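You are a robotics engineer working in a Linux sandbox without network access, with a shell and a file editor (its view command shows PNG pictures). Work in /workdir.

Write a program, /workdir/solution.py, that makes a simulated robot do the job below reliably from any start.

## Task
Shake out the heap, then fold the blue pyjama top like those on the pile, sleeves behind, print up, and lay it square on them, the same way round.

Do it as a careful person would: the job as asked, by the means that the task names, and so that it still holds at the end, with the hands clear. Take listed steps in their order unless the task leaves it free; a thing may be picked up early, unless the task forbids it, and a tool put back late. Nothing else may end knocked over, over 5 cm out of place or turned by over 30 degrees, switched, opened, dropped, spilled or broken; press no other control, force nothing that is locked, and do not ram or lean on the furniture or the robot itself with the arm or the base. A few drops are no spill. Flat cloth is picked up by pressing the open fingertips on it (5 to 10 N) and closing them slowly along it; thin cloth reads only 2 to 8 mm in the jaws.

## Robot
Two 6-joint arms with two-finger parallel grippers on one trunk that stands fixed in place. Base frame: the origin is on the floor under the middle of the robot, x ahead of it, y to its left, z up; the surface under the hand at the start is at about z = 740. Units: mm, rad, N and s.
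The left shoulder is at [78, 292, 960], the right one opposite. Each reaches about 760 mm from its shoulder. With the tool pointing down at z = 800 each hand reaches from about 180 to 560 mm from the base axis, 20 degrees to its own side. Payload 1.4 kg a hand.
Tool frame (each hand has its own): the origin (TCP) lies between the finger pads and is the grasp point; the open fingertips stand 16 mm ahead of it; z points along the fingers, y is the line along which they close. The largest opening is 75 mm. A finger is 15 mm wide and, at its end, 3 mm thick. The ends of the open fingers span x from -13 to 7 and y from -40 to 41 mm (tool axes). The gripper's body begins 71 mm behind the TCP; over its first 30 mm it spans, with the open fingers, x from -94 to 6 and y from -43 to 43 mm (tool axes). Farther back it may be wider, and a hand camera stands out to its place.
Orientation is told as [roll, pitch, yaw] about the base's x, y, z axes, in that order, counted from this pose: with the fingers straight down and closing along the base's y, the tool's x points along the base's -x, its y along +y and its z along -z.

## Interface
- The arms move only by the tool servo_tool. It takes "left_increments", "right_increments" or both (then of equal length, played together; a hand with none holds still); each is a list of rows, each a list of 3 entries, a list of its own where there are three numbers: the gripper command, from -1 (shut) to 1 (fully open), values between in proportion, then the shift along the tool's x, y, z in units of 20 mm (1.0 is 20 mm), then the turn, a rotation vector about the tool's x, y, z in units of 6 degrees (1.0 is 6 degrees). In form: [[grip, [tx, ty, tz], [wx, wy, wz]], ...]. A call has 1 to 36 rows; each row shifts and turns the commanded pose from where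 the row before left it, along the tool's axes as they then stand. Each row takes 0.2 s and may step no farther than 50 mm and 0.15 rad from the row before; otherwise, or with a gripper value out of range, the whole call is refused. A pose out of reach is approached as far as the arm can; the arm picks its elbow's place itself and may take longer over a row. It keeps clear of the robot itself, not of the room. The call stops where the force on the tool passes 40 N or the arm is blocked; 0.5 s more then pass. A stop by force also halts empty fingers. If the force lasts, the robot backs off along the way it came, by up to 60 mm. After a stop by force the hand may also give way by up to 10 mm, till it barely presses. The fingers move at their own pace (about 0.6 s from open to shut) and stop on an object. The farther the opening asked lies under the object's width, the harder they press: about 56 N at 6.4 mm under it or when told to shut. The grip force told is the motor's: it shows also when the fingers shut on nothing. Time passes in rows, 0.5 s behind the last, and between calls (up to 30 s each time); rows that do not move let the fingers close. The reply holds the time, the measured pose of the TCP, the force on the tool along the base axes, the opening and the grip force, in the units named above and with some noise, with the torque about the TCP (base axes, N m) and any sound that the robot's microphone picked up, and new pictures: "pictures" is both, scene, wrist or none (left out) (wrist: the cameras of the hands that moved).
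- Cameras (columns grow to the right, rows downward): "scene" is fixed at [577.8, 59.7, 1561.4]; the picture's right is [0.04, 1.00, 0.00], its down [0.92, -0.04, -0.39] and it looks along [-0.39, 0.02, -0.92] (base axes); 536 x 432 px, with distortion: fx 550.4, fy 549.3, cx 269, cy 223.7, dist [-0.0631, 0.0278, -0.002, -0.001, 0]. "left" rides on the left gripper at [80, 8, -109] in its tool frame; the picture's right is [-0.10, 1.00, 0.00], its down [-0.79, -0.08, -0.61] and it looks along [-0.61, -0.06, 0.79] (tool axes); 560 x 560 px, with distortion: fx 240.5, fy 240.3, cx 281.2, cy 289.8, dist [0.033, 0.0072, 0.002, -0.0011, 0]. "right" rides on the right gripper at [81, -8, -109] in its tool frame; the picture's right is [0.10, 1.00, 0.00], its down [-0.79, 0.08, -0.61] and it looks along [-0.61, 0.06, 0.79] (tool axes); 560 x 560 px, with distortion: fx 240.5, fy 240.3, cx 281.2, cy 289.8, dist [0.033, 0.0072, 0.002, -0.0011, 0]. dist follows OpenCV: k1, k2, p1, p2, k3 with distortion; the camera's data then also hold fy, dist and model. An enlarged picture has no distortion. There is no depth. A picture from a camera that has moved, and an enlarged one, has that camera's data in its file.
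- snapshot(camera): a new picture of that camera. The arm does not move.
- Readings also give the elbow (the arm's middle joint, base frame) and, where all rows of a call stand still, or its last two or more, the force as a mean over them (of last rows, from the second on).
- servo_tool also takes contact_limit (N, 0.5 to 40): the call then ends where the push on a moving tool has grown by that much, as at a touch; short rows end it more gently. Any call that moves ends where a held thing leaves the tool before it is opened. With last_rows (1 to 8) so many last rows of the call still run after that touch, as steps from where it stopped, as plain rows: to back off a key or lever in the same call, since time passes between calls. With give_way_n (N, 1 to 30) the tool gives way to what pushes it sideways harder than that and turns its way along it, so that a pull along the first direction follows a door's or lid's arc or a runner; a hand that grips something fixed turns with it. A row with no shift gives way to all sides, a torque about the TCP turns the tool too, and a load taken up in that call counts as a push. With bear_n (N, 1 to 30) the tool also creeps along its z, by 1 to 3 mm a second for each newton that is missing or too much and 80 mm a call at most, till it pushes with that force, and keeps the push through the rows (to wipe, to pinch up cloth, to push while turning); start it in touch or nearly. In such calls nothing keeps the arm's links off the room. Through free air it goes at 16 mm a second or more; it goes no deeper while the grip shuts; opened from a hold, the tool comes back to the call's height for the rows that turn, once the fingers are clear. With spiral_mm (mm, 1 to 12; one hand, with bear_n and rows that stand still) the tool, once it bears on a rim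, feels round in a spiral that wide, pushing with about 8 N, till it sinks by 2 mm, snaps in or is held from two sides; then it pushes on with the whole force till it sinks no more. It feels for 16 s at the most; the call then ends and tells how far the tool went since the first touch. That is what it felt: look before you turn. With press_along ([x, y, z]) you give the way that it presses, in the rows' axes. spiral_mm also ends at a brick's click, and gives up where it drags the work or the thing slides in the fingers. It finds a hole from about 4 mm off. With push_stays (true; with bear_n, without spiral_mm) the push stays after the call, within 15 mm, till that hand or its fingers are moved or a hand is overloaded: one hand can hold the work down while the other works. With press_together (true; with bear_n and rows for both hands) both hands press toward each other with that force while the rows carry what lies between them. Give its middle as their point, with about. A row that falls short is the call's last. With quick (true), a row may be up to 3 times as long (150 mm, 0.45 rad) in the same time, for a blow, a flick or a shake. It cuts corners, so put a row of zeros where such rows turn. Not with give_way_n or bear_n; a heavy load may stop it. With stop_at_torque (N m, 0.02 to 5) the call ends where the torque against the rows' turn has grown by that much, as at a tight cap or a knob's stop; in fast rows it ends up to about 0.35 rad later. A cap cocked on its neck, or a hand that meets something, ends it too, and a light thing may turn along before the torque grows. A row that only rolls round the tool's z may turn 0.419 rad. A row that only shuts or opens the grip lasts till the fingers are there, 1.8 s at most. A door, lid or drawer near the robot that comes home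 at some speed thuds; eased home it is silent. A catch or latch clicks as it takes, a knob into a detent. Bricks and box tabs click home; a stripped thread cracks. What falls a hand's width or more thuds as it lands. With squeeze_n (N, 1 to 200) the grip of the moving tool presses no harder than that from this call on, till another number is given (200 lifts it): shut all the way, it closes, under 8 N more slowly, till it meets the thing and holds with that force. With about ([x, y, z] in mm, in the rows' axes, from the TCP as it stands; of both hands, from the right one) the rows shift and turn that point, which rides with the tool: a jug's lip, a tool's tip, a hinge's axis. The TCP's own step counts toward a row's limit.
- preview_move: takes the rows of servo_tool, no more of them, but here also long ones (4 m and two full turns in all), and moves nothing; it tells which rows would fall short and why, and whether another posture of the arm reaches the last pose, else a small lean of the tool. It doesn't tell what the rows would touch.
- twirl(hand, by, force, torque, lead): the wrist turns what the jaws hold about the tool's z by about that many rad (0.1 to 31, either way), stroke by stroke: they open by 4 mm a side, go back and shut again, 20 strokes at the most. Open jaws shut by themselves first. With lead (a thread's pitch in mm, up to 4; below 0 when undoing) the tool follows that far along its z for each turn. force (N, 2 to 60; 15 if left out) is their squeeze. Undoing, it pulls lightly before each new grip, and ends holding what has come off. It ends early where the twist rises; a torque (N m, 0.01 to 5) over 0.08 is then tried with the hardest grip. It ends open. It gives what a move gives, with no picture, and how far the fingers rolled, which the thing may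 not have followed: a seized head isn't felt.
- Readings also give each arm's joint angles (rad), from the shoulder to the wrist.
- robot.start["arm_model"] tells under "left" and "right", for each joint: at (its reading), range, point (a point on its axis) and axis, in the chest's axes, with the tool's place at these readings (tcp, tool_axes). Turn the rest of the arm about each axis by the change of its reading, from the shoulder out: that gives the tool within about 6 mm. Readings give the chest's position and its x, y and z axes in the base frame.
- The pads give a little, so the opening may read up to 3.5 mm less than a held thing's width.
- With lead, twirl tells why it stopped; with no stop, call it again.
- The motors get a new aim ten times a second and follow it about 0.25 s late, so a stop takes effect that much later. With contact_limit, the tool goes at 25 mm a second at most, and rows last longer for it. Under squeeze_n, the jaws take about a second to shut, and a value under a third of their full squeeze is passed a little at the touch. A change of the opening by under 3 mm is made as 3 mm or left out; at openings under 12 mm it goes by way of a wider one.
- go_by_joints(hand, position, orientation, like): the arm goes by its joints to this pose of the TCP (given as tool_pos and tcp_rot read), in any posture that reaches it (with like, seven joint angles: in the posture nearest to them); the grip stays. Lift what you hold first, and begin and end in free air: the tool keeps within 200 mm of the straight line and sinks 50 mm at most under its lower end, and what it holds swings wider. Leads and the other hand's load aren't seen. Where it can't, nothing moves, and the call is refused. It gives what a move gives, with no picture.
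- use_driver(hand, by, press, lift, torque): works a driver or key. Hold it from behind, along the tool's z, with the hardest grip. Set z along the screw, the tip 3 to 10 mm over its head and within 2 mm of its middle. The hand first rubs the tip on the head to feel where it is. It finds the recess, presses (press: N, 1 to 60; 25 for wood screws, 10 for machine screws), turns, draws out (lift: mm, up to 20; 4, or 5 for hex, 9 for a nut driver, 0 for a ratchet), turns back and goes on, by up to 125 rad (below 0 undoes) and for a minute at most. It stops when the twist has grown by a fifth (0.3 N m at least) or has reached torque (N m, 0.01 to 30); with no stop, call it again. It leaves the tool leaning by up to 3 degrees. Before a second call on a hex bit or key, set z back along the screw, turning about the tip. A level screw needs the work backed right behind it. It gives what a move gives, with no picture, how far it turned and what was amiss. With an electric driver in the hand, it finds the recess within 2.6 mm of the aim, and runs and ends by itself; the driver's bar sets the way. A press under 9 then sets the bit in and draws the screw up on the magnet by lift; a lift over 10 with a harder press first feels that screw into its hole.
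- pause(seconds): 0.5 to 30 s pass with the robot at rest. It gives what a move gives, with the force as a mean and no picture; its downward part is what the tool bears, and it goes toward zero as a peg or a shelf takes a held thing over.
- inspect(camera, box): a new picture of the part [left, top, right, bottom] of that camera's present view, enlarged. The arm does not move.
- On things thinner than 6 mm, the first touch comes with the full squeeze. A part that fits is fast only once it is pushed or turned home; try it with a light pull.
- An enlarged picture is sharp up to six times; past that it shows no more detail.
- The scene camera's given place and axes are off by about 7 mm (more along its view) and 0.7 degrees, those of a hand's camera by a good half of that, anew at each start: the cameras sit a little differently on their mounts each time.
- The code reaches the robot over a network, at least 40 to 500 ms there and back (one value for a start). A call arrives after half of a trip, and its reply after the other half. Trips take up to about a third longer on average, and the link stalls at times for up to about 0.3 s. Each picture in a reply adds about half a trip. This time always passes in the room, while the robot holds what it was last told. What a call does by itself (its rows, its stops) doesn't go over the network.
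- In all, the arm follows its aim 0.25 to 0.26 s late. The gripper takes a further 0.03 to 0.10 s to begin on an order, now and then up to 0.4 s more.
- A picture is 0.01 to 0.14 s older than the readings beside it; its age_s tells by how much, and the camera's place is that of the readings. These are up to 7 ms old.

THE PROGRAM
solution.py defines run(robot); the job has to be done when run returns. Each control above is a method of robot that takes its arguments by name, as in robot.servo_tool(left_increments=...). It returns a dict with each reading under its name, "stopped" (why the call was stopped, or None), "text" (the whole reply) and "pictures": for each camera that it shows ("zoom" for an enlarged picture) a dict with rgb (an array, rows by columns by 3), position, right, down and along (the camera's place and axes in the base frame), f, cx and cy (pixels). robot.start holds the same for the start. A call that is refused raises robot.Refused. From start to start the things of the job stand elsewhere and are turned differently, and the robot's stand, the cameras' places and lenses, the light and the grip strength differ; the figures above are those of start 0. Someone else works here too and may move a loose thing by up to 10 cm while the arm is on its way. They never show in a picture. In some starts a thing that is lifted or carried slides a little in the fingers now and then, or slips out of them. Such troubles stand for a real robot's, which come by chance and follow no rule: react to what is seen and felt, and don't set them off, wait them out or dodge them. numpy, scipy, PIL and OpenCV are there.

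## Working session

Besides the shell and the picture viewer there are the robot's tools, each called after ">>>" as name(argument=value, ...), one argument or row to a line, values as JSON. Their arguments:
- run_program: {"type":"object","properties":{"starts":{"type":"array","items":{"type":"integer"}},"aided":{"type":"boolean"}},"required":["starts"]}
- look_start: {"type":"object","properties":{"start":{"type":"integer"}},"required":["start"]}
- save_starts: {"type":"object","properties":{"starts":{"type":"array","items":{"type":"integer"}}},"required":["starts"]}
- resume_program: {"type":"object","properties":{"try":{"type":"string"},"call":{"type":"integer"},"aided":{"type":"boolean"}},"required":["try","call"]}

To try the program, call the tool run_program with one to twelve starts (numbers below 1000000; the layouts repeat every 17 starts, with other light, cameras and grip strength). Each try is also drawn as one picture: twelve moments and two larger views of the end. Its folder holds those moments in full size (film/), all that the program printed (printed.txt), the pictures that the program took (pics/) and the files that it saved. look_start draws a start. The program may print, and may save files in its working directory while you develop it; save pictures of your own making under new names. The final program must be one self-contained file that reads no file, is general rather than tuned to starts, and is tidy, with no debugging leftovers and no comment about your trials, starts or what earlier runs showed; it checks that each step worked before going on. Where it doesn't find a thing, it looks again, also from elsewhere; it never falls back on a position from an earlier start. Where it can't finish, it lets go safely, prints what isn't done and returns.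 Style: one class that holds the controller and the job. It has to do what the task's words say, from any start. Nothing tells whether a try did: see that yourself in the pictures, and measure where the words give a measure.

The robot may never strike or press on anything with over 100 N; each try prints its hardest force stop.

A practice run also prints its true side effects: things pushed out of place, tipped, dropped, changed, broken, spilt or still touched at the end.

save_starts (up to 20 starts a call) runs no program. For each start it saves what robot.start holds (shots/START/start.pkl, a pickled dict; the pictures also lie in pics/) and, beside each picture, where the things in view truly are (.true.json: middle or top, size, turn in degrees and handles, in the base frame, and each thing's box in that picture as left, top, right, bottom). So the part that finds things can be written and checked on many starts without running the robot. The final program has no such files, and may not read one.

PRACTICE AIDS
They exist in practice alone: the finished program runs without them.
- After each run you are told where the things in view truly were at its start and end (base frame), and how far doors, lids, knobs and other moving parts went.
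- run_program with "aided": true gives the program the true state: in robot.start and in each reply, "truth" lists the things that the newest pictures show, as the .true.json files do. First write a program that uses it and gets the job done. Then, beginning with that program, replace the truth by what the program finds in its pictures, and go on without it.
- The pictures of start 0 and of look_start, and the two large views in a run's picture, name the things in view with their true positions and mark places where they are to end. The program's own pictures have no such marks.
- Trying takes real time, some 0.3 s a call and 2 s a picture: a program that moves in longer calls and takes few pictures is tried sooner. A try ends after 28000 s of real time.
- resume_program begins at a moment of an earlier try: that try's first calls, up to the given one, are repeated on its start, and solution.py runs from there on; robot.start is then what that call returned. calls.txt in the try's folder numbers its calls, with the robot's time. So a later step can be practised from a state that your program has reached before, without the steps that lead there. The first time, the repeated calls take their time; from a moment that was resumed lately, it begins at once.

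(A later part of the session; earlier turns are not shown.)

```bash
cd /workdir && sed -n 420,830p solution.py
```

```text
            rows[hand + "_increments"] = steps = []
            for entry in path:
                next_position, next_rotation = self.shifted(hand, entry, -1)
                steps.append([float(np.clip(entry[2] / 37.5 - 1, -1, 1)),
                              (rotation.T @ (next_position - position) / 20).tolist(),
                              (to_rotvec(rotation.T @ next_rotation) / np.radians(6)).tolist()])
                position, rotation = next_position, next_rotation
            ends[hand] = position, rotation
        self.reply = self.robot.servo_tool(**rows, **options)
        self.sent.update(ends)
        for hand, path in paths.items():
            self.opening[hand] = path[-1][2]
            if self.reply["stopped"] or hand + " hand out of reach" in self.reply["text"]:
                self.sent[hand] = self.read_pose(hand)
                self.adrift.add(hand)
        arrived = all(np.linalg.norm(self.sent[hand][0] - ends[hand][0]) < 25 for hand in paths)
        return arrived and not self.reply["stopped"]

    def regain(self, hands):
        """Sets the commanded pose of hands in free air anew where a move that was cut short has left it uncertain."""
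        for hand in self.adrift & set(hands):
            position, rotation = self.sent[hand]
            if position[2] > TABLE_Z + 80:
                with contextlib.suppress(self.robot.Refused):
                    self.reply = self.robot.go_by_joints(
                        hand=hand, position=position.tolist(), like=list(self.reply[hand + "_joint angles"]),
                        orientation=Rotation.from_matrix(rotation @ FINGERS_DOWN).as_euler("xyz").tolist())
                    self.adrift.remove(hand)

    @staticmethod
    def between(hand, start, end, count, by_joints):
        shares = np.arange(1, count + 1) / count
        if by_joints:
            first, last = joints_for(hand, start), joints_for(hand, end)
            return [pose_for(hand, first + (last - first) * share) for share in shares]
        twist = to_rotvec(start[1].T @ end[1])
        return [(start[0] + (end[0] - start[0]) * share, start[1] @ from_rotvec(twist * share)) for share in shares]

    def rows_through(self, ways, step, by_joints=False):
        """Cuts equally long lists of poses into rows that the hands can play together."""
        paths = {hand: [] for hand in ways}
        here = {hand: self.aim(hand) for hand in ways}
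        for index in range(len(next(iter(ways.values())))):
            count = 1
            while True:
                legs = {hand: self.between(hand, here[hand], ways[hand][index], count, by_joints) for hand in ways}
                need = max(max(np.linalg.norm(b[0] - a[0]) / step, np.linalg.norm(to_rotvec(a[1].T @ b[1])) / 0.135)
                           for hand, leg in legs.items() for a, b in zip([here[hand]] + leg, leg))
                if need <= 1:
                    break
                if count > 100:
                    raise Unfinished("there is no smooth way to a pose")
                count = max(count + 1, int(count * need))
            for hand, leg in legs.items():
                paths[hand] += [pose + (self.opening[hand],) for pose in leg]
                here[hand] = leg[-1]
        return paths

    def follow(self, ways, step=45.0, by_joints=False, settle=0, **options):
        """Moves hands through equally long lists of poses, then rests for some rows."""
        paths = self.rows_through(ways, step, by_joints)
        return self.play({hand: path + path[-1:] * settle for hand, path in paths.items()}, **options)

    def move(self, ways, **options):
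        """As follow, for {hand: pose or list of poses}, with each pose eased to fit its arm."""
        return self.follow({hand: [self.eased(hand, pose) for pose in (way if isinstance(way, list) else [way])]
                            for hand, way in ways.items()}, **options)

    def least_gap(self, paths):
        """The least free space between the arms along paths; a hand that has none stands still."""
        count = len(next(iter(paths.values())))
        return min(gap_between({hand: paths[hand][row] if hand in paths else self.aim(hand) for hand in HANDS})
                   for row in range(count))

    def travel(self, poses, **options):
        """Moves free hands to poses by their joints: together, or one after the other where that is safer."""
        self.regain(poses)
        ways = {hand: [self.eased(hand, pose)] for hand, pose in poses.items()}
        if len(poses) == 2:
            plans = [ways]
            for first, second in (HANDS, HANDS[::-1]):
                here, there = {hand: [self.aim(hand)] for hand in HANDS}, [radial_pose(second, *PARKED)]
                plans += [{first: ways[first] * 2, second: here[second] + ways[second]},
                          {first: here[first] + ways[first] * 2, second: there * 2 + ways[second]}]
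            gaps = [min(self.least_gap(self.rows_through(plan, 45, True)), 45) for plan in plans]
            ways = plans[np.argmax([gap - 6 * len(plan["left"]) for gap, plan in zip(gaps, plans)])]
        return self.move(ways, by_joints=True, settle=1, **options)

    def jaws(self, hands, opening):
        return self.play({hand: [self.aim(hand) + (opening,)] for hand in hands})

    def holds(self, hand):
        return self.opening[hand] == 0 and 0.1 < self.reply[hand + "_finger_gap"] < 20

    def park(self, hand):
        self.travel({hand: radial_pose(hand, *PARKED)})

    # --------------------------------------------------------------- cameras

    def view_of(self, camera, picture):
        """A picture with its lens and, for a hand's camera, the joints and the camera's seat on the tool."""
        left, _, right = np.linalg.svd(np.array([picture["right"], picture["down"], picture["along"]], float).T)
        view = dict(camera=camera, rgb=self.balanced(camera, picture["rgb"]),
                    position=np.array(picture["position"], float), rotation=left @ right,
                    dist=np.array(picture.get("dist", np.zeros(5)), float),
                    lens=np.array([[picture["f"], 0, picture["cx"]],
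                                   [0, picture.get("fy", picture["f"]), picture["cy"]], [0, 0, 1]], float))
        if camera in HANDS:
            position, rotation = self.read_pose(camera)
            view["joints"] = joints_for(camera, (position, rotation))
            view["seat"] = rotation.T @ (view["position"] - position), rotation.T @ view["rotation"]
        view["lines"] = self.find_lines(view)
        return view

    def balanced(self, camera, rgb):
        """The picture with the pale surroundings of that camera's first picture as grey of value 1."""
        rgb = rgb.astype(np.float32)
        if camera not in self.white:
            value = rgb.mean(axis=2)
            self.white[camera] = np.median(rgb[value > np.percentile(value, 75)], axis=0)
        return rgb / self.white[camera]

    @staticmethod
    def rays(view, pixels):
        """Unit rays through pixels, in the camera's axes."""
        flat = cv2.undistortPoints(np.asarray(pixels, float).reshape(-1, 1, 2), view["lens"], view["dist"])
        rays = np.c_[flat.reshape(-1, 2), np.ones(len(flat))]
        return rays / np.linalg.norm(rays, axis=1)[:, None]

    @staticmethod
    def project(view, points):
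        """Pixels at which points appear; far outside the picture for points that the lens doesn't cover."""
        local = (points - view["position"]) @ view["rotation"]
        depth = np.maximum(local[..., 2], 1e-3)
        x, y = local[..., 0] / depth, local[..., 1] / depth
        covered = x * x + y * y < 3.5
        x, y = np.where(covered, x, 2.0), np.where(covered, y, 2.0)
        k1, k2, p1, p2, k3 = view["dist"]
        r2 = x * x + y * y
        gain = 1 + r2 * (k1 + r2 * (k2 + r2 * k3))
        u = view["lens"][0, 0] * (x * gain + 2 * p1 * x * y + p2 * (r2 + 2 * x * x)) + view["lens"][0, 2]
        v = view["lens"][1, 1] * (y * gain + p1 * (r2 + 2 * y * y) + 2 * p2 * x * y) + view["lens"][1, 2]
        return np.where(covered, u, -99).astype(np.float32), np.where(covered, v, -99).astype(np.float32)

    def find_lines(self, view):
        """Straight edges of the room: the rays to their two ends and their lengths in pixels."""
        rgb = cv2.GaussianBlur(view["rgb"], (0, 0), 0.8)
        grey = rgb.mean(axis=2)
        white = np.percentile(grey, 99)
        stretched = np.clip((grey / white - 0.25) * 340, 0, 255).astype(np.uint8)
        found = cv2.createLineSegmentDetector(0, 0.8, 0.6, 0.6).detect(stretched)[0]
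        ends = np.zeros((0, 2, 2)) if found is None else found.reshape(-1, 2, 2)
        other = (rgb.max(axis=2) < 0.3 * white) | (rgb[..., 2] > 1.3 * rgb[..., 0])
        other = cv2.dilate(other.astype(np.uint8), np.ones((9, 9)))
        along = ends[:, :1] + (ends[:, 1:] - ends[:, :1]) * np.linspace(0, 1, 7)[:, None]
        on_other = ndimage.map_coordinates(other, [along[..., 1], along[..., 0]], order=0, mode="nearest")
        length = np.linalg.norm(ends[:, 0] - ends[:, 1], axis=1)
        keep = (length > 18) & (on_other.mean(axis=1) < 0.5)
        if not keep.any():
            return np.zeros((0, 3)), np.zeros((0, 3)), np.zeros(0)
        return self.rays(view, ends[keep, 0]), self.rays(view, ends[keep, 1]), length[keep]

    @staticmethod
    def line_planes(view):
        """Normals of the planes through the camera and each line, and how far (rad) each may be off."""
        first, second, length = view["lines"]
        normals = np.cross(first, second)
        return normals / np.linalg.norm(normals, axis=1)[:, None], 0.002 + 0.35 / length

    def line_score(self, view, rotations, blur):
        """How well the lines run along the room's axes under each camera-to-room rotation."""
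        normals, error = self.line_planes(view)
        off = np.abs(np.einsum("mij,nj->mni", rotations, normals)).min(axis=2)
        return (np.sqrt(view["lines"][2]) * np.exp(-0.5 * (off / np.hypot(error, blur)) ** 2)).sum(axis=1)

    def align(self, view, guess, leeway, blurs):
        """Refines a camera-to-room rotation on the lines; gives it with its information matrix."""
        normals, error = self.line_planes(view)
        rotation = guess
        for blur in blurs:
            turned = normals @ rotation.T
            axis = np.abs(turned).argmin(axis=1)
            off, spread = turned[np.arange(len(turned)), axis], np.hypot(error, blur)
            weight = 1 / spread ** 2 / (1 + (off / spread / 2) ** 2) ** 2
            slope = np.cross(turned, np.eye(3)[axis])
            information = slope.T @ (slope * weight[:, None]) + np.eye(3) / leeway ** 2
            pull = slope.T @ (weight * off) + to_rotvec(rotation @ guess.T) / leeway ** 2
            rotation = from_rotvec(-np.linalg.solve(information, pull)) @ rotation
        return rotation, information

    def camera_pose(self, view, wrist_error, mount_error):
        position, rotation = pose_for(view["camera"], view["joints"] + wrist_error)
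        seat = view["seat"][0] + self.seat_error[view["camera"]]
        return position + rotation @ seat, rotation @ from_rotvec(mount_error) @ view["seat"][1]

    def seat_camera(self, hand, views):
        """Finds where a camera truly sits on its hand from where the open fingertips show in its views."""
        views = [view for view in views if view["camera"] == hand]
        grey = np.max([cv2.GaussianBlur(view["rgb"].mean(axis=2), (0, 0), 0.6) for view in views], axis=0)
        seat, rotation = views[0]["seat"]
        on_tool = dict(views[0], position=seat, rotation=from_rotvec(self.mount_error[hand]) @ rotation)
        tips = []
        for side in (-1, 1):
            grid = Frame((0, side * OPEN_TIP[1]), 0, (-35, 30), (-18, 18), 0.25)
            patch = cv2.remap(grey, *self.project(on_tool, grid.points(OPEN_TIP[2])), cv2.INTER_LINEAR)
            finger = grid.cells(patch <= (np.percentile(patch, 3) + np.percentile(patch, 80)) / 2)
            tips.append(at_height(grid.xy(*finger[finger[:, 0] > finger[:, 0].max() - 2].mean(axis=0)), OPEN_TIP[2]))
        scale = 2 * OPEN_TIP[1] / np.linalg.norm(tips[1] - tips[0])
        error = OPEN_TIP * (1, 0, 1) - scale * (np.mean(tips, axis=0) - seat) - seat
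        if np.linalg.norm(error) < 20:
            self.seat_error[hand] = error

    def calibrate(self, views):
        """Finds the room's yaw and the offsets of the wrist joints from the room's straight lines."""
        views = [view for view in views if view["camera"] in HANDS and len(view["lines"][2]) > 10]
        span = np.radians(np.arange(-7.5, 7.6, 1.5))
        leans = from_rotvec(np.stack(np.meshgrid(span, span, [0.0]), -1).reshape(-1, 3))
        yaws = np.arange(-45, 45, 1.5)
        tries = np.array([turn(2, -yaw) for yaw in yaws])[:, None] @ leans
        scores = [self.line_score(view, tries.reshape(-1, 3, 3) @ view["rotation"], 0.012).reshape(len(yaws), -1)
                  for view in views]
        yaw = yaws[np.argmax(ndimage.gaussian_filter1d(sum(score.max(axis=1) for score in scores), 1, mode="wrap"))]
        turns = np.array([turn(2, -yaw - step) for step in np.arange(-6, 6.1, 1.5)])
        tries = (turns[:, None] @ leans).reshape(-1, 3, 3)
        measured = []
        for view in views:
            guesses = tries @ view["rotation"]
            best = np.argsort(-self.line_score(view, guesses, 0.012))[:6]
            fits = [self.align(view, guess, 0.07, (0.02, 0.012, 0.008, 0.004, 0.002, 0, 0)) for guess in guesses[best]]
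            rotation, information = max(fits, key=lambda fit: self.line_score(view, fit[0][None], 0.002)[0])
            spread = np.linalg.inv(information) + np.eye(3) * np.radians(0.25) ** 2
            measured.append((view, rotation, np.linalg.cholesky(np.linalg.inv(spread)).T))

        def unpack(values, hand):
            own = values[1 + 6 * HANDS.index(hand):][:6]
            return np.r_[0, 0, 0, own[:3]], own[3:]

        def misfit(values):
            parts = [values[1:] / np.radians([3, 3, 3, 0.4, 0.4, 0.4] * 2)]
            for view, rotation, weight in measured:
                modelled = turn(2, -values[0]) @ self.camera_pose(view, *unpack(values, view["camera"]))[1]
                off = weight @ to_rotvec(rotation @ modelled.T)
                parts.append(off / (1 + off @ off / 9) ** 0.4)
            return np.concatenate(parts)

        fit = least_squares(misfit, np.r_[yaw, np.zeros(12)], x_scale=np.r_[1, np.full(12, 0.02)])
        self.room_yaw = fit.x[0]
        for hand in HANDS:
            self.wrist_error[hand], self.mount_error[hand] = unpack(fit.x, hand)
            self.seat_camera(hand, views)

    def locate(self, view):
        """Gives a view its true place and axes."""
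        to_room = turn(2, -self.room_yaw)
        if view["camera"] in HANDS:
            hand = view["camera"]
            _, rotation = self.camera_pose(view, self.wrist_error[hand], self.mount_error[hand])
            refined = to_room.T @ self.align(view, to_room @ rotation, 0.007, (0.015, 0.008, 0.004, 0.002, 0))[0]
            sag = to_rotvec(refined @ rotation.T)[:2] @ unit(np.degrees(view["joints"][0]) + 90)
            wrist_error = self.wrist_error[hand] + [0, 0, 0, sag, 0, 0]
            view["position"] = self.camera_pose(view, wrist_error, self.mount_error[hand])[0]
            view["rotation"] = refined
        return view
    @staticmethod
    def colours(view):
        """Masks of a picture, by name: the blue top, the pile, its upper garment, the print, and all but the robot."""
        def filled(mask):
            return ndimage.binary_fill_holes(cv2.morphologyEx(mask.astype(np.uint8), cv2.MORPH_CLOSE, np.ones((3, 3))))

        if "masks" not in view:
            rgb = cv2.GaussianBlur(view["rgb"], (0, 0), 0.7)
            red, green, blue = rgb.transpose(2, 0, 1)
            ground = (blue > 1.45 * red + 0.015) & (blue > 1.15 * green)
            coloured = rgb.max(axis=2) > 1.5 * rgb.min(axis=2) + 0.03
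            top, moon = filled(ground), (red > 1.4 * blue + 0.02) & (green > 0.75 * red) & (green < red)
            dark = ~top & ~coloured & (rgb.max(axis=2) < 0.4)
            dark = cv2.morphologyEx(dark.astype(np.uint8), cv2.MORPH_OPEN, np.ones((4, 4)))
            dark = cv2.dilate(dark, np.ones((7, 7))) > 0
            enclosed = cv2.morphologyEx((ground | dark).astype(np.uint8), cv2.MORPH_CLOSE, np.ones((21, 21))) > 0
            hulls = np.zeros(top.shape, np.uint8)
            for contour in cv2.findContours(top.astype(np.uint8), cv2.RETR_EXTERNAL, cv2.CHAIN_APPROX_SIMPLE)[0]:
                cv2.fillConvexPoly(hulls, cv2.convexHull(contour), 1)
            stars = enclosed & (red > 0.75 * blue) & ~dark
            view["masks"] = dict(top=top, pile=filled(coloured | ground), upper=filled(red > 1.9 * blue + 0.02) & ~top,
                                 moon=moon, print=(moon | stars) & (hulls > 0), clear=~dark)
        return view["masks"]

    def on_grid(self, view, grid, z, *names):
        """Which cells of a grid at height z a view shows, and which of them lie in the named masks."""
        masks, (u, v) = self.colours(view), self.project(view, grid.points(z))
        return [cv2.remap(masks["clear"].astype(np.uint8), u, v, cv2.INTER_NEAREST) > 0] + [
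            cv2.remap(masks[name].astype(np.float32), u, v, cv2.INTER_LINEAR, borderMode=cv2.BORDER_REPLICATE) > 0.5
            for name in names]

    def outline_shift(self, view, outline, point, spread):
        """How far an outline lies off near a point in a close view, and how well it then fits."""
        grid, mask, z, _ = outline
        patch = Frame(point, 0, *[(-2 * spread, 2 * spread)] * 2, 1.0)
        seen, blue = self.on_grid(view, patch, z, "top")
        wider = Frame(point, 0, *[(-2 * spread - 24, 2 * spread + 24)] * 2, 1.0)
        cells = (grid.st(wider.points(z)) - (grid.s[0], grid.t[0])) / grid.cell
        known = ndimage.map_coordinates(mask.astype(np.float32), cells.transpose(2, 0, 1), order=1)
        weight = seen * np.exp(-np.add.outer(patch.s ** 2, patch.t ** 2) / (2 * spread ** 2))
        if weight.sum() < 300:
            return np.zeros(2), 1.0
        template = (weight * (2 * blue - 1) / weight.sum()).astype(np.float32)
        match = cv2.matchTemplate(2 * known - 1, template, cv2.TM_CCORR)
        shifts = np.stack(np.meshgrid(*[np.arange(24, -25, -1.0)] * 2, indexing="ij"), axis=-1)
        best = np.unravel_index(np.argmax(match - 3.3e-3 / spread * (shifts ** 2).sum(axis=2)), match.shape)
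        return shifts[best], float(match[best])

    def patches(self, views, grid, heights, name):
        """The patches of a grid that lie in a mask at each height and in each view that shows them, largest first."""
        inside, outside = np.zeros(grid.shape, bool), np.zeros(grid.shape, bool)
        for view, z in itertools.product(views, heights):
            seen, within = self.on_grid(view, grid, z, name)
            inside |= seen & within
            outside |= seen & ~within
        labels = ndimage.label(ndimage.binary_opening(inside & ~outside))[0]
        order = np.argsort(-np.bincount(labels.ravel())[1:])[:6]
        return [ndimage.binary_fill_holes(labels == index + 1) for index in order]

    def silhouette(self, views, grid, z):
        """The cells of a grid at height z that the blue top covers."""
        return (self.patches(views, grid, [z], "top") + [np.zeros(grid.shape, bool)])[0]

    def match(self, view, name, heights, pattern, guess, shift, twist):
        """How well a pattern fits a mask at all of some heights near a guessed frame, and where it fits best."""
        half = len(pattern) // 2
        grid = guess.grid(*[(-shift - 2 * half, shift + 2 * half + 1)] * 2)
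        seen, inside = np.all([self.on_grid(view, grid, z, name) for z in heights], axis=0)
        picture = cv2.GaussianBlur((seen * (2.0 * inside - 1)).astype(np.float32), (0, 0), 0.8)
        turned = (cv2.warpAffine(pattern, cv2.getRotationMatrix2D((half, half), angle, 1), pattern.shape)
                  for angle in range(-twist, twist + 1, 2))
        fits = np.array([cv2.matchTemplate(picture, weights, cv2.TM_CCORR) for weights in turned])
        peak = np.maximum(fits - fits.max() + 0.06, 0)
        labels = ndimage.label(peak)[0]
        angle, s, t = ndimage.center_of_mass(peak * (labels == labels.flat[fits.argmax()]))
        return fits.max(), guess.moved(grid.cell * s - shift, grid.cell * t - shift, 2 * angle - twist)

    def print_in(self, view, guess, z, shift=120, twist=30):
        """How well the print shows in a view at height z near a guessed frame of the garment, and that frame."""
        score, frame = self.match(view, "print", [z], print_pattern(), guess.moved(*MOON), shift, twist)
        return score, frame.moved(*-MOON)

    def pictures_from(self, poses):
        self.travel(poses, pictures="wrist")
        return [self.locate(self.view_of(hand, self.reply["pictures"][hand])) for hand in poses]

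    def look(self, centre, back=260.0, height=1110.0):
        """The views of both hands' cameras from where they overlook a place."""
        radii = {hand: np.clip(distance(hand, centre) - back, 200, 420) for hand in HANDS}
        return self.pictures_from({hand: radial_pose(hand, radius, azimuth(hand, centre), height, 27)
                                   for hand, radius in radii.items()})

    def look_down(self, centre, hand="right", height=1120.0):
        """The view of one hand's camera from as nearly above a place as its arm gets."""
        radius, outward = distance(hand, centre), azimuth(hand, centre)
        for back in range(20, 600, 20):
            rotation = attitude(outward, np.degrees(np.arctan2(back, height - PILE_Z)) - 14)
            pose = at_height(centre - back * unit(outward), height) - rotation @ CAMERA, rotation
            if back > radius - 250 or self.strains({hand: pose})[0].max() < 4:
                return self.pictures_from({hand: pose})[0]
        raise Unfinished("a place is too far away to be seen")


    # ---------------------------------------------------------------- grasps

    def grasps_at(self, points, closing, twist=15.0, reversal=0.0, leans=UPRIGHT):
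        """Poses with level fingertips at points that close about along a bearing, or None.

        reversal is what it costs a hand to point its y axis against the bearing.
        """
        choices = []
        for hand, point in points.items():
            outward = azimuth(hand, point)
            off = wrap(closing - 90 - outward, 180)
            offs = [off] + ([off - np.sign(off) * 180] if abs(off) > 55 else [])
            choices.append([(attitude(outward + off, 5 + leans[hand]), attitude(outward + off / 2, 20))
                            for off in offs])
        options = [self.arranged(points, *({hand: own[part] for hand, own in zip(points, choice)} for part in (0, 1)),
                                 twist=twist, level=0.04, pile=self.pile, rises=(0, 50))
                   for choice in itertools.product(*choices)]
        cost, poses = min(options, key=lambda option: option[0] + reversal * sum(
            rotation[:2, 1] @ unit(closing) < 0 for _, rotation in option[1].values()))
        return poses if np.isfinite(cost) else None

    def ways_through(self, stations, turned=0.0, heading=None, twist=15.0, grasps=None, leans=UPRIGHT):
        """Poses through stations ({hand: fingertip point}, tilt) for hands that turn their load by so many degrees.

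        The turn counts from the grasps, or from the present poses. The fingers tilt toward the heading, or away from
        the arm's base, and lean about their closing line.
        """
        last = {hand: self.aim(hand)[1] for hand in stations[0][0]}
        closings = {hand: bearing((grasps[hand][1] if grasps else last[hand])[:, 1]) + turned for hand in last}
        ways = {hand: [] for hand in last}
        for points, tilt in stations:
            toward = {hand: azimuth(hand, point) if heading is None else heading for hand, point in points.items()}
            wishes = {hand: attitude(toward[hand], tilt, closings[hand] - 90 - toward[hand]) @ turn(1, -leans[hand])
                      for hand in points}
            for hand, pose in self.fitted(points, wishes, last, twist).items():
                ways[hand].append(pose)
                last[hand] = pose[1]
        return ways

    def close_view(self, hand):
        view = self.view_of(hand, self.reply["pictures"][hand])
        view["position"], view["rotation"] = self.camera_pose(view, self.wrist_error[hand], self.mount_error[hand])
        return view

    def corrections(self, grasps, outline, spread, by_print):
```

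```bash
cd /workdir && sed -n 830,1240p solution.py
```

```text
    def corrections(self, grasps, outline, spread, by_print):
        """From hands above their grasps: by how much each has to shift to meet the outline as planned.

        Along the bearing by_print, each goes by where its own camera saw the print.
        """
        shifts = {}
        for hand in grasps:
            view, point = self.close_view(hand), tips_of(grasps[hand])
            shift, match = self.outline_shift(view, outline, point, spread)
            if match < 0.55 and not self.looked_again:
                self.looked_again = True
                raise Setback("the top no longer lies as it was seen")
            slant = (point - view["position"])[:2] / (view["position"][2] - point[2])
            shifts[hand] = shift - slant * (slant @ shift) / (slant @ slant + 0.5) if match > 0.8 else np.zeros(2)
            if by_print is not None:
                shifts[hand] += unit(by_print) * (unit(by_print) @ (self.print_offsets.get(hand, 0) - shifts[hand]))
        self.looked_again = False
        return shifts

    def press_and_close(self, grasps, opening, force):
        """Lowers the open fingertips on cloth, presses, and closes them along it."""
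        if not self.move({hand: (position + at_height(-16 * rotation[:2, 2], 22), rotation)
                          for hand, (position, rotation) in grasps.items()}, step=30, settle=2):
            return
        paths, gives = {}, {hand: give(hand, pose) for hand, pose in grasps.items()}
        for hand in grasps:
            position, rotation = self.aim(hand)
            aim = position + at_height(0.7 * np.clip(position - self.pose(hand)[0], -12, 12), -22)
            depth = min(8 * gives[hand], 12)
            paths[hand] = [(aim - UP * share * depth, rotation, opening) for share in (-0.3, 0.5, 1, 1)]
        if not self.play(paths):
            return
        for hand in grasps:
            position, rotation = self.aim(hand)
            aim = at_height(position, self.pose(hand)[0][2] - max(force * min(gives[hand], 5), 6))
            paths[hand] = [(aim, rotation, opening * share) for share in (1, 1, 0)]
        self.play(paths)

    def pinch(self, grasps, outline, opening, hover=70.0, force=7.0, spread=22, by_print=None, least_gap=0.0):
        """Pinches up cloth with each hand, after a close look at it; gives the grasps as they were made.

        A hand that catches less than the least gap tries again: wider, harder and farther from the cloth's edge.
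        """
        if grasps is None:
            raise Setback("the top cannot be reached as it lies")
        grasps, missing, cells = dict(grasps), list(grasps), self.cells_of(outline)
        for attempt in range(3):
            for hand in missing:
                self.opening[hand] = opening + 8 * attempt
            above = {hand: raised(grasps[hand], hover) for hand in missing}
            if self.travel(above, pictures="none" if attempt else "wrist"):
                if attempt == 0:
                    for hand, shift in self.corrections(grasps, outline, spread, by_print).items():
                        grasps[hand] = displaced(grasps[hand], shift)
                self.press_and_close({hand: grasps[hand] for hand in missing}, opening + 8 * attempt, force + attempt)
            missing = [hand for hand in missing if not self.holds(hand) or self.reply[hand + "_finger_gap"] < least_gap]
            if not missing:
                return grasps
            self.jaws(missing, opening)
            for hand in missing:
                around = cells - tips_of(grasps[hand])[:2]
                inward = around[np.argsort(np.linalg.norm(around, axis=1))[:1500]].mean(axis=0)
                grasps[hand] = displaced(grasps[hand], 8 * unit(bearing(inward)))
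        self.jaws(grasps, opening)
        raise Setback("a pinch finds no cloth")

    def carry(self, ways, **options):
        """Moves hands that hold cloth, and checks that they still do; after a stop they go on from the nearest pose."""
        ways = {hand: way if isinstance(way, list) else [way] for hand, way in ways.items()}
        for _ in range(3):
            self.regain(ways)
            done = self.move(ways, **options)
            if not all(self.holds(hand) for hand in ways):
                raise Setback("the cloth slipped out of a hand")
            if done:
                return
            nearest = np.argmin(sum(np.linalg.norm([pose[0] - self.pose(hand)[0] for pose in way], axis=1)
                                    for hand, way in ways.items()))
            ways, options = {hand: way[nearest:] for hand, way in ways.items()}, dict(options, step=20)
        raise Setback("an arm was stopped")

    def hands_apart(self):
        return np.linalg.norm(np.subtract(*(tips_of(self.pose(hand)) for hand in HANDS))[:2])

    def let_go(self, hands=HANDS, opening=26.0, rise=70.0):
        self.jaws(hands, opening)
        self.move(self.ways_through([({hand: tips_of(self.aim(hand)) + UP * rise for hand in hands}, 10)], twist=40))

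    def shake(self, stroke, times):
        aims = {hand: self.aim(hand) for hand in HANDS}
        self.play({hand: [(position - UP * share * stroke, rotation, 0.0) for share in [1, 0] * times]
                   for hand, (position, rotation) in aims.items()}, quick=True)

    @staticmethod
    def abreast(frame, stations, width, floor=TABLE_Z):
        """Stations of both hands side by side, from (s, height over the floor, tilt) in a frame."""
        return [({hand: at_height(frame.xy(s, side * width / 2), floor + height) for hand, side in SIDES.items()}, tilt)
                for s, height, tilt in stations]

    def cuff_ways(self, stations, width):
        """Ways of the hands that hold the cuffs: abreast, leaning ahead, and turned a little toward each other."""
        frame = self.shake_at
        return {hand: [on_tips(points[hand], attitude(frame.heading - side * 15, tilt, CUFF_SPINS[hand]))
                       for points, tilt in self.abreast(frame, stations, width)]
                for hand, side in SIDES.items()}

    # ------------------------------------------------------------------ room

    def survey(self):
        """Calibrates the cameras, and finds the heap, the pile and the table; gives the heap's outline."""
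        views = [self.view_of(hand, self.reply["pictures"][hand]) for hand in HANDS]
        for left, right in SURVEY:
            self.travel({"left": radial_pose("left", *left), "right": radial_pose("right", *right)}, pictures="wrist")
            views += [self.view_of(hand, self.reply["pictures"][hand]) for hand in HANDS]
        self.calibrate(views)
        views = [self.locate(view) for view in views]
        self.home = self.pile = self.see_pile(Frame(next(self.search(views, "upper", PILE_Z, ["right"])), 0))
        outline = self.find_top(views[2:])
        self.find_table(views, np.array([self.home.origin, self.cells_of(outline).mean(axis=0)]))
        return outline

    def search(self, views, name, z, hands):
        """Gives the middles of a mask's patches within reach of hands: first those in views, then looking round."""
        grid = Frame((0, 0), 0, (-400, 900), (-1150, 1000), 5.0)
        near = np.any([np.linalg.norm(grid.points(z) - ARM_BASE[hand], axis=2) < 850 for hand in hands], axis=0)
        for left, right in ((0, -95), (45, -50), (-30, 0), (None, None)):
            for patch in self.patches(views, grid, [z], name):
                if 6000 < patch.sum() * grid.cell ** 2 < 160000 and near[patch].mean() > 0.7:
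                    yield grid.cells(patch).mean(axis=0)
            if left is not None:
                views = self.pictures_from({"left": radial_pose("left", 240, left, 1130, 18),
                                            "right": radial_pose("right", 240, right, 1130, 12)})
        raise Unfinished("the %s is not to be seen" % ("blue top" if name == "top" else "pile"))

    def find_top(self, views, z=TABLE_Z + 4):
        """The outline of the blue top; looks again until the views show all of it."""
        for back in (260, 340, 180):
            grid = Frame(next(self.search(views, "top", z, HANDS)), 0)
            mask = self.silhouette(views, grid, z)
            seen = np.any([self.on_grid(view, grid, z)[0] for view in views], axis=0)
            if mask.any() and seen[ndimage.binary_dilation(mask, iterations=3)].mean() > 0.995:
                break
            views = self.look(grid.origin, back)
        return Outline(grid, mask, z, views)

    @staticmethod
    def cells_of(outline):
        return outline.grid.xy(*outline.grid.cells(outline.mask).T)

    def pile_in(self, view, frame):
        """The pile's frame (toward the collars) near a guessed one, or None if a view doesn't show enough of it."""
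        name, heights, half, least = (("pile", (TABLE_Z + 15, PILE_Z + 26), (110, 92), 0.42) if self.covered else
                                      ("upper", (PILE_Z - 12, PILE_Z - 2), (104, 85), 0.55))
        for shift, twist in ((120, 44 if self.covered else 90), (20, 16)):
            score, frame = self.match(view, name, heights, box_pattern(half), frame, shift, twist)
        grid = frame.grid((-100, 100), (-80, 80))
        moon = grid.cells(self.on_grid(view, grid, heights[1], "moon")[1])
        if score < least or len(moon) < 100:
            return None
        frame = frame.moved(0, 0, 180 * (moon[:, 0].mean() > 0))
        return Frame(frame.origin, wrap(frame.heading))

    def see_pile(self, guess, hand="right"):
        """The pile's frame, seen from above; looks again, and then round the table, if it isn't near a guess."""
        view = self.look_down(guess.origin, hand)
        others = self.search([view], "top" if self.covered else "upper", PILE_Z, [hand])
        while not (found := self.pile_in(view, guess)):
            guess = Frame(next(others), guess.heading)
            view = self.look_down(guess.origin, hand)
        return found

    def find_table(self, views, things):
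        """Finds the table's edges as the nearest sharp lines along the room's axes beyond things that lie on it."""
        ends = []
        for view in views:
            rays = np.stack(view["lines"][:2], axis=1) @ view["rotation"].T
            rays = rays[(rays[..., 2] < -0.2).all(axis=1) & (view["lines"][2] > 30)]
            points = view["position"] - rays / rays[..., 2:] * (view["position"][2] - TABLE_Z)
            shares = np.linspace(0.1, 0.9, 9)[:, None]
            u, v = self.project(view, points[:, :1] * shares + points[:, 1:] * (1 - shares))
            grey = cv2.GaussianBlur(view["rgb"].mean(axis=2), (0, 0), 1)
            step = cv2.morphologyEx(grey, cv2.MORPH_GRADIENT, np.ones((5, 5)))
            ends.append(points[np.median(ndimage.map_coordinates(step, [v, u], order=1), axis=1) > 0.05, :, :2])
        ends = np.concatenate(ends)
        ends = ends[np.linalg.norm(ends[:, :, None] - things, axis=3).max(axis=1).min(axis=1) > 260]
        self.table = []
        for heading in self.room_yaw + np.arange(4) * 90:
            outward, along = Frame((0, 0), heading).st(ends).transpose(2, 1, 0)
            inside = Frame((0, 0), heading).st(things)
            keep = (np.ptp(outward, axis=0) < 0.05 * np.ptp(along, axis=0)) & (outward[0] > inside[:, 0].max() + 90)
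            lengths = np.ptp(np.clip(along, inside[:, 1].min() - 130, inside[:, 1].max() + 130), axis=0)[keep]
            offsets = outward.mean(axis=0)[keep]
            edges = offsets[(np.abs(offsets[:, None] - offsets) < 12) @ lengths > 250]
            edge = np.median(edges[edges < edges.min() + 20]) if len(edges) else inside[:, 0].max() + 150
            self.table.append((unit(heading), edge))

    def on_table(self, xy):
        """How far points lie inside the table's edges."""
        return np.min([edge - xy @ outward for outward, edge in self.table], axis=0)

    def off_walls(self, xy):
        """How far points lie from the table's edges that face away from the robot; a wall may stand there."""
        return np.min([edge - xy @ outward for outward, edge in self.table if edge > 0], axis=0)

    @staticmethod
    def off_pile(xy, origin, heading):
        """How far points lie outside a pile at a place."""
        along, across = ((np.abs(((xy - origin) * unit(heading + turned)).sum(axis=-1))) for turned in (0, 90))
        return np.maximum(along - PILE_HALF[0], across - PILE_HALF[1])

    def places(self, usual, most_twist, cloth, reaches, avoid=None):
        """Places near the usual one (x, y, heading) for a step, best first: costs, origins, headings and cloth points.

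        cloth lists points (s, t) on both sides, with the most that each may overhang the table; they stay off the pile
        to avoid. reaches gives, for each hand, points (s, t) with their easy and utmost distance from its base, and
        their easy and least distance from the box to keep out of.
        """
        x, y, twist = np.mgrid[-144:205:12, -384:385:12, -30:31:5].reshape(3, -1)
        origins = np.c_[x, y] + usual[:2]
        swing = np.mean([azimuth(hand, origins) - azimuth(hand, usual[:2]) for hand in HANDS], axis=0)
        headings = usual[2] + twist + swing

        def placed(s, t):
            return origins + s[..., None] * unit(headings) + t[..., None] * unit(headings + 90)

        s, t, overhang = np.array([(s, side * t, most) for s, t, most in cloth for side in (1, -1)]).T[..., None]
        cloth = placed(s, t)
        costs = (np.hypot(x, y) / 100) ** 2 + (twist / 12) ** 2 + hardship(twist, 0, most_twist)
        costs += hardship(self.on_table(cloth), np.maximum(35 - overhang, 10), -overhang).sum(axis=0)
        if avoid:
            costs += hardship(self.off_pile(cloth, avoid.origin, avoid.heading), 45, 10).sum(axis=0)
        for hand, points in reaches.items():
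            s, t, *limits = np.array(points).T[..., None]
            costs += (hardship(distance(hand, placed(s, t)), *limits[:2])
                      + hardship(off_box(placed(s, t), KEEP_OUT), *limits[2:])).sum(axis=0)
        best = np.argsort(costs)[:2000]
        return costs[best], origins[best], headings[best], cloth[:, best]

    def plan_spreading(self):
        """Chooses where the top is shaken out, and where it is spread."""
        def best(usual, cloth, points):
            reaches = {hand: [(s, side * t, *limits) for s, t, *limits in points] for hand, side in SIDES.items()}
            _, origins, headings, _ = self.places(usual, 60, cloth, reaches, self.home)
            return Frame(origins[0], headings[0])

        shaken = best((500, -10, 0), [(-190, 155, 40), (-110, 215, 80), (0, 150, -15), (70, 200, 70), (125, 150, 0)],
                      [(160, 250, 710, 750, 30, 0), (-155, 250, 640, 660, 60, 15), (120, 135, 630, 660, 30, 0)])
        spread = best(shaken.state(), [(-190, 155, 40), (0, 150, -15), (100, 240, 50), (185, 140, 25), (200, 55, 30)],
                      [(215, 135, 735, 765, 30, 0), (-188, 135, 640, 660, 45, 5), (0, 135, 630, 660, 30, 0)])
        self.shake_at, self.spread_at = shaken.moved(-500, 0), spread.moved(-500, 0)

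    def plan_folding(self):
        """Chooses where the top is folded in half, and a place beside it for the pile that is not hard to leave."""
        cloth = [(-114, 160, 80), (-50, 190, 100), (10, 200, 100), (60, 160, 60), (90, 110, 10), (114, 55, 10),
                 (114, 0, 10), (-105, 90, 10)]
        costs, origins, headings, cloth = self.places((530, 126, -55), 35, cloth, {
            "left": [(-104, 140, 630, 660, 45, 10), (176, 140, 730, 765, 60, 30), (-92, -86, 590, 640, 80, 30)],
            "right": [(-104, -140, 630, 660, 90, 20), (176, -140, 730, 765, 60, 30), (68, -86, 545, 610, 80, 30)]})
        usual = (480, -210, -60)
        pile_costs, piles, pile_headings, _ = self.places(usual, 15, [(*PILE_HALF, 40), (*-PILE_HALF, 40)], {
            "left": [(-80, -80, 630, 740, 90, 30), (-80, 140, 750, 800, 30, 0)],
            "right": [(75, -80, 620, 650, 75, 30), (0, 0, 550, 600, 110, 70)]})
        self.pushes_home = self.push_costs(usual)
        pushes = self.pushes_home(np.c_[piles, pile_headings][None], 90)[0]
        pile_costs = pile_costs + 0.6 * pushes + 1.5 * np.maximum(pushes - 12, 0)
        clear = [self.off_pile(points[:, None], piles, pile_headings).min(axis=0)
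                 for points in cloth[4:14].transpose(1, 0, 2)]
        costs = costs[:, None] + pile_costs + hardship(np.array(clear, np.float32), 45, 5)
        half, pile = np.unravel_index(costs.argmin(), costs.shape)
        self.halve_at = Frame(origins[half], headings[half]).moved(-PILE_HALF[0], 0)
        self.pile_at = Frame(piles[pile], pile_headings[pile])

    # ------------------------------------------------------------------ pile

    def draw_pile(self, pile, goal):
        """Presses the right hand's open fingertips on the pile and slides it round the arm's base toward a frame."""
        base = ARM_BASE["right"][:2]
        first, last = pile.origin - base, goal.origin - base
        swing = wrap(bearing(last) - bearing(first))
        grip = pile.st(pile.origin - np.clip(np.linalg.norm(first) - 520, 0, 85) * unit(bearing(first)))
        far_out = np.linalg.norm(first) > 650
        twist = swing + np.clip(wrap(goal.heading - pile.heading - swing), -125, 125) * (0.6 if far_out else 1)
        # The pile turns along only while it slides, so a short way goes by a detour.
        way, detour = [], np.clip(40 + 1.5 * abs(twist) - np.linalg.norm(last - first) / 2, 0, 70)
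        for share in np.linspace(0, 1, int(np.linalg.norm(last - first) / 70 + abs(twist) / 40 + detour / 30) + 2):
            radius = np.linalg.norm(first) * (1 - share) + np.linalg.norm(last) * share
            radius += (max(radius - detour, 370) - radius) * np.sin(np.pi * share)
            frame = Frame(base + radius * unit(bearing(first) + swing * share), pile.heading + twist * share)
            heading = bearing(first) + (swing - twist) * (0.1 if far_out else 0.3) + twist * share
            cost, poses = self.arranged({"right": at_height(frame.xy(*grip), PILE_Z)}, {"right": attitude(heading, 0)},
                                        {"right": way[-1][1] if way else attitude(heading, 20)}, twist=3, level=0.02)
            if np.isinf(cost):
                break
            way.append(poses["right"])
        if len(way) < 2:
            raise Unfinished("the pile is out of reach")
        self.opening["right"] = 75.0
        if not self.travel({"right": raised(way[0], 50)}):
            return
        self.move({"right": raised(way[0], 5)}, step=25, settle=1)
        lag = np.clip(self.pose("right")[0][2] - way[0][0][2] - 5, -8, 8)
        # A firm press keeps the garments together; it eases at the end, where the arm has to catch up with its command.
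        for force in (DRAW_FORCE, DRAW_FORCE / 2):
            pressed = [raised(pose, -lag - min(force * give("right", pose), DRAW_DEPTHS[pose is way[-1]]))
                       for pose in way]
            if self.follow({"right": pressed[:1]}, step=12, settle=1):
                start = self.pose("right")[0]
                if self.follow({"right": pressed[1:]}, step=20, settle=1):
                    short = at_height((way[-1][0] - way[0][0]) - (self.pose("right")[0] - start), 0)
                    self.follow({"right": [(pressed[-1][0] + short, way[-1][1])]}, step=20, settle=1)
                break
        position, rotation = self.pose("right")
        relieved = at_height(position, self.aim("right")[0][2] + 10)
        self.follow({"right": [(relieved, rotation), (position + UP * 70, rotation)]}, step=30)

    def fetch_pile(self):
        """Slides the pile to where both hands reach it."""
        self.park("left")
        seen = self.see_pile(self.pile)
        if self.pile is self.home:
            self.home = seen
        self.pile, self.pile_away = seen, True
        for leeway in (1.0, 1.0, 1.0, 1.3, 1.6):
            self.draw_pile(self.pile, self.pile_at)
            self.pile = self.see_pile(self.pile_at)
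            off, turned = self.pile_at.offset_of(self.pile)
            planned, actual = self.pushes_home(np.array([[self.pile_at.state(), self.pile.state()]]), 40)[0]
            if off < 40 * leeway and turned < 20 * leeway and (actual < planned + 5 or leeway > 1):
                return
        raise Unfinished("the pile does not come within reach of both hands")

    def pushes(self, states, kinds, daring=0):
        """For piles (x, y, heading) and pushes on a side (offsets along it, slants, lengths): the piles after them,
        the fingertips' first and last places, the mean bearings into the side, and what they cost each hand.

        daring tells by how much the pushes may pass the limits within which a hand surely fits.
        """
        side, offset, slant, length = (part.ravel() for part in np.meshgrid(np.arange(4), *kinds))
        normal = states[0, 2] + 90 * side
        depth, half = PILE_HALF[side % 2] - 1, PILE_HALF[1 - side % 2]
        along, turned = offset * half, np.zeros(len(side))
        first = states[:, None, :2] - depth[:, None] * unit(normal) + along[:, None] * unit(normal + 90)
        last = first + length[:, None] * unit(normal + slant)
        # The pile swings out ahead of the fingertips against the table's friction, and they slip along its side.
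        for _ in range(12):
            inward, sideways = unit(slant - turned).T * length / 12
            inertia = PILE_GYRATION ** 2 + along ** 2 + depth ** 2 * PUSH_GRIP
            swing = -(along * inward + depth * sideways * PUSH_GRIP) / inertia
            along, turned = along + (1 - PUSH_GRIP) * (sideways + swing * depth), turned + np.degrees(swing)
        middle = last + depth[:, None] * unit(normal + turned) - along[:, None] * unit(normal + turned + 90)
        fits = (np.abs(slant - turned) < 36) & (np.abs(turned) < 42) & (np.abs(along) < 0.8 * half)
        outcomes = np.dstack([middle, states[:, 2:] + turned])
        fits = fits & (self.on_table(middle) > np.minimum(75, self.on_table(states[:, None, :2]) + 1))
        fits = fits & (self.off_stand(outcomes) > np.minimum(15, self.off_stand(states[:, None]) + 1))
        fits = {hand: fits.copy() for hand in HANDS}
        for hand, (point, farther) in itertools.product(HANDS, ((first - 40 * unit(normal), 0), (last, 35))):
            radius, outward = distance(hand, point), azimuth(hand, point)
            reach = np.interp(np.abs(wrap(normal - outward)), *PUSH_REACH) + farther + daring
            camera = 130 * unit(outward) - 85 * unit(normal)
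            camera *= np.minimum(160 / np.linalg.norm(camera, axis=2, keepdims=True), 1)
            fits[hand] &= (radius < np.minimum(reach, 650)) & (radius > 220 + 30 * unit(normal - outward)[..., 0])
            fits[hand] &= (off_box(point - 30 * unit(normal), KEEP_OUT) > 12) & (self.on_table(point) > 10)
            fits[hand] &= self.off_walls(point + camera) > 15 - daring
        efforts = {hand: np.where(fits[hand], PUSH_EFFORT[hand], np.float32("inf")) for hand in HANDS}
        return outcomes, first, last, normal + turned / 2, efforts

    def off_stand(self, states):
        """How far piles (x, y, heading) lie from the box that the robot stands on."""
        middle, heading = states[..., :2], states[..., 2]
        beyond = np.abs(middle) - BODY[:2]
        across = beyond - np.abs(unit(heading)) * PILE_HALF[0] - np.abs(unit(heading + 90)) * PILE_HALF[1]
        off_corner = self.off_pile(np.sign(middle) * BODY[:2], middle, heading)
        return np.where((beyond > -30).all(axis=-1), off_corner, across.max(axis=-1))

    def misplacement(self, states):
        """How bad it is to leave piles (x, y, heading) as they lie, in pushes."""
        off = np.linalg.norm(states[..., :2] - self.home.origin, axis=-1)
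        turned = wrap(states[..., 2] - self.home.heading)
        cost = (off / 13) ** 2 + (turned / 8) ** 2 + hardship(off, 22, 40) + hardship(self.off_stand(states), 22, 0)
        return np.minimum(cost, 60)

    def push_costs(self, near):
        """A function of piles between a near one and home, and of the lengths of the pushes that aim at them, which
        tells about how many more pushes bring them home.
        """
        home = self.home.state()
        here = np.array([*near[:2], home[2] + wrap(near[2] - home[2])])
        cell, border = np.array([20.0, 20.0, 7.5]), np.array([8, 8, 5])
        low = np.floor(np.minimum(here - home, 0) / cell) - border
        shape = (np.ceil(np.maximum(here - home, 0) / cell) + border - low + 1).astype(int)
        states = home + (np.moveaxis(np.indices(shape), 0, -1) + low) * cell

        def indices(states):
            offsets = np.dstack([states[..., :2] - home[:2], wrap(states[..., 2] - home[2])])
            return np.moveaxis(offsets / cell - low, -1, 0)

        targets, choices = [], ([-0.65, -0.35, 0, 0.35, 0.65], [-18, 0, 18], PUSH_LENGTHS)
        for layer in states.transpose(2, 0, 1, 3):
            outcomes, *_, efforts = self.pushes(layer.reshape(-1, 3), choices)
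            cells = np.ravel_multi_index(indices(outcomes).round().astype(int), shape, mode="clip").astype(np.int32)
            targets.append((3 * cells + np.arange(cells.shape[1], dtype=np.int32) % 3, np.minimum(*efforts.values())))
        staying = costs = self.misplacement(states)
        grazing = hardship(self.off_stand(states), 15, -10)
        for _ in range(14):
            # The longer a push, the less sure is where it ends.
            blurs = [(5 + length / 12) * np.array([1, 1, 0.45]) / cell for length in PUSH_LENGTHS]
            likely = np.stack([ndimage.gaussian_filter(costs, blur, mode="constant", cval=60.0) for blur in blurs], -1)
            moving = np.stack([(effort + likely.ravel()[cells]).min(axis=1) for cells, effort in targets], axis=1)
            costs = np.minimum(staying, moving.reshape(shape) + grazing)

        def costs_after(states, lengths):
```

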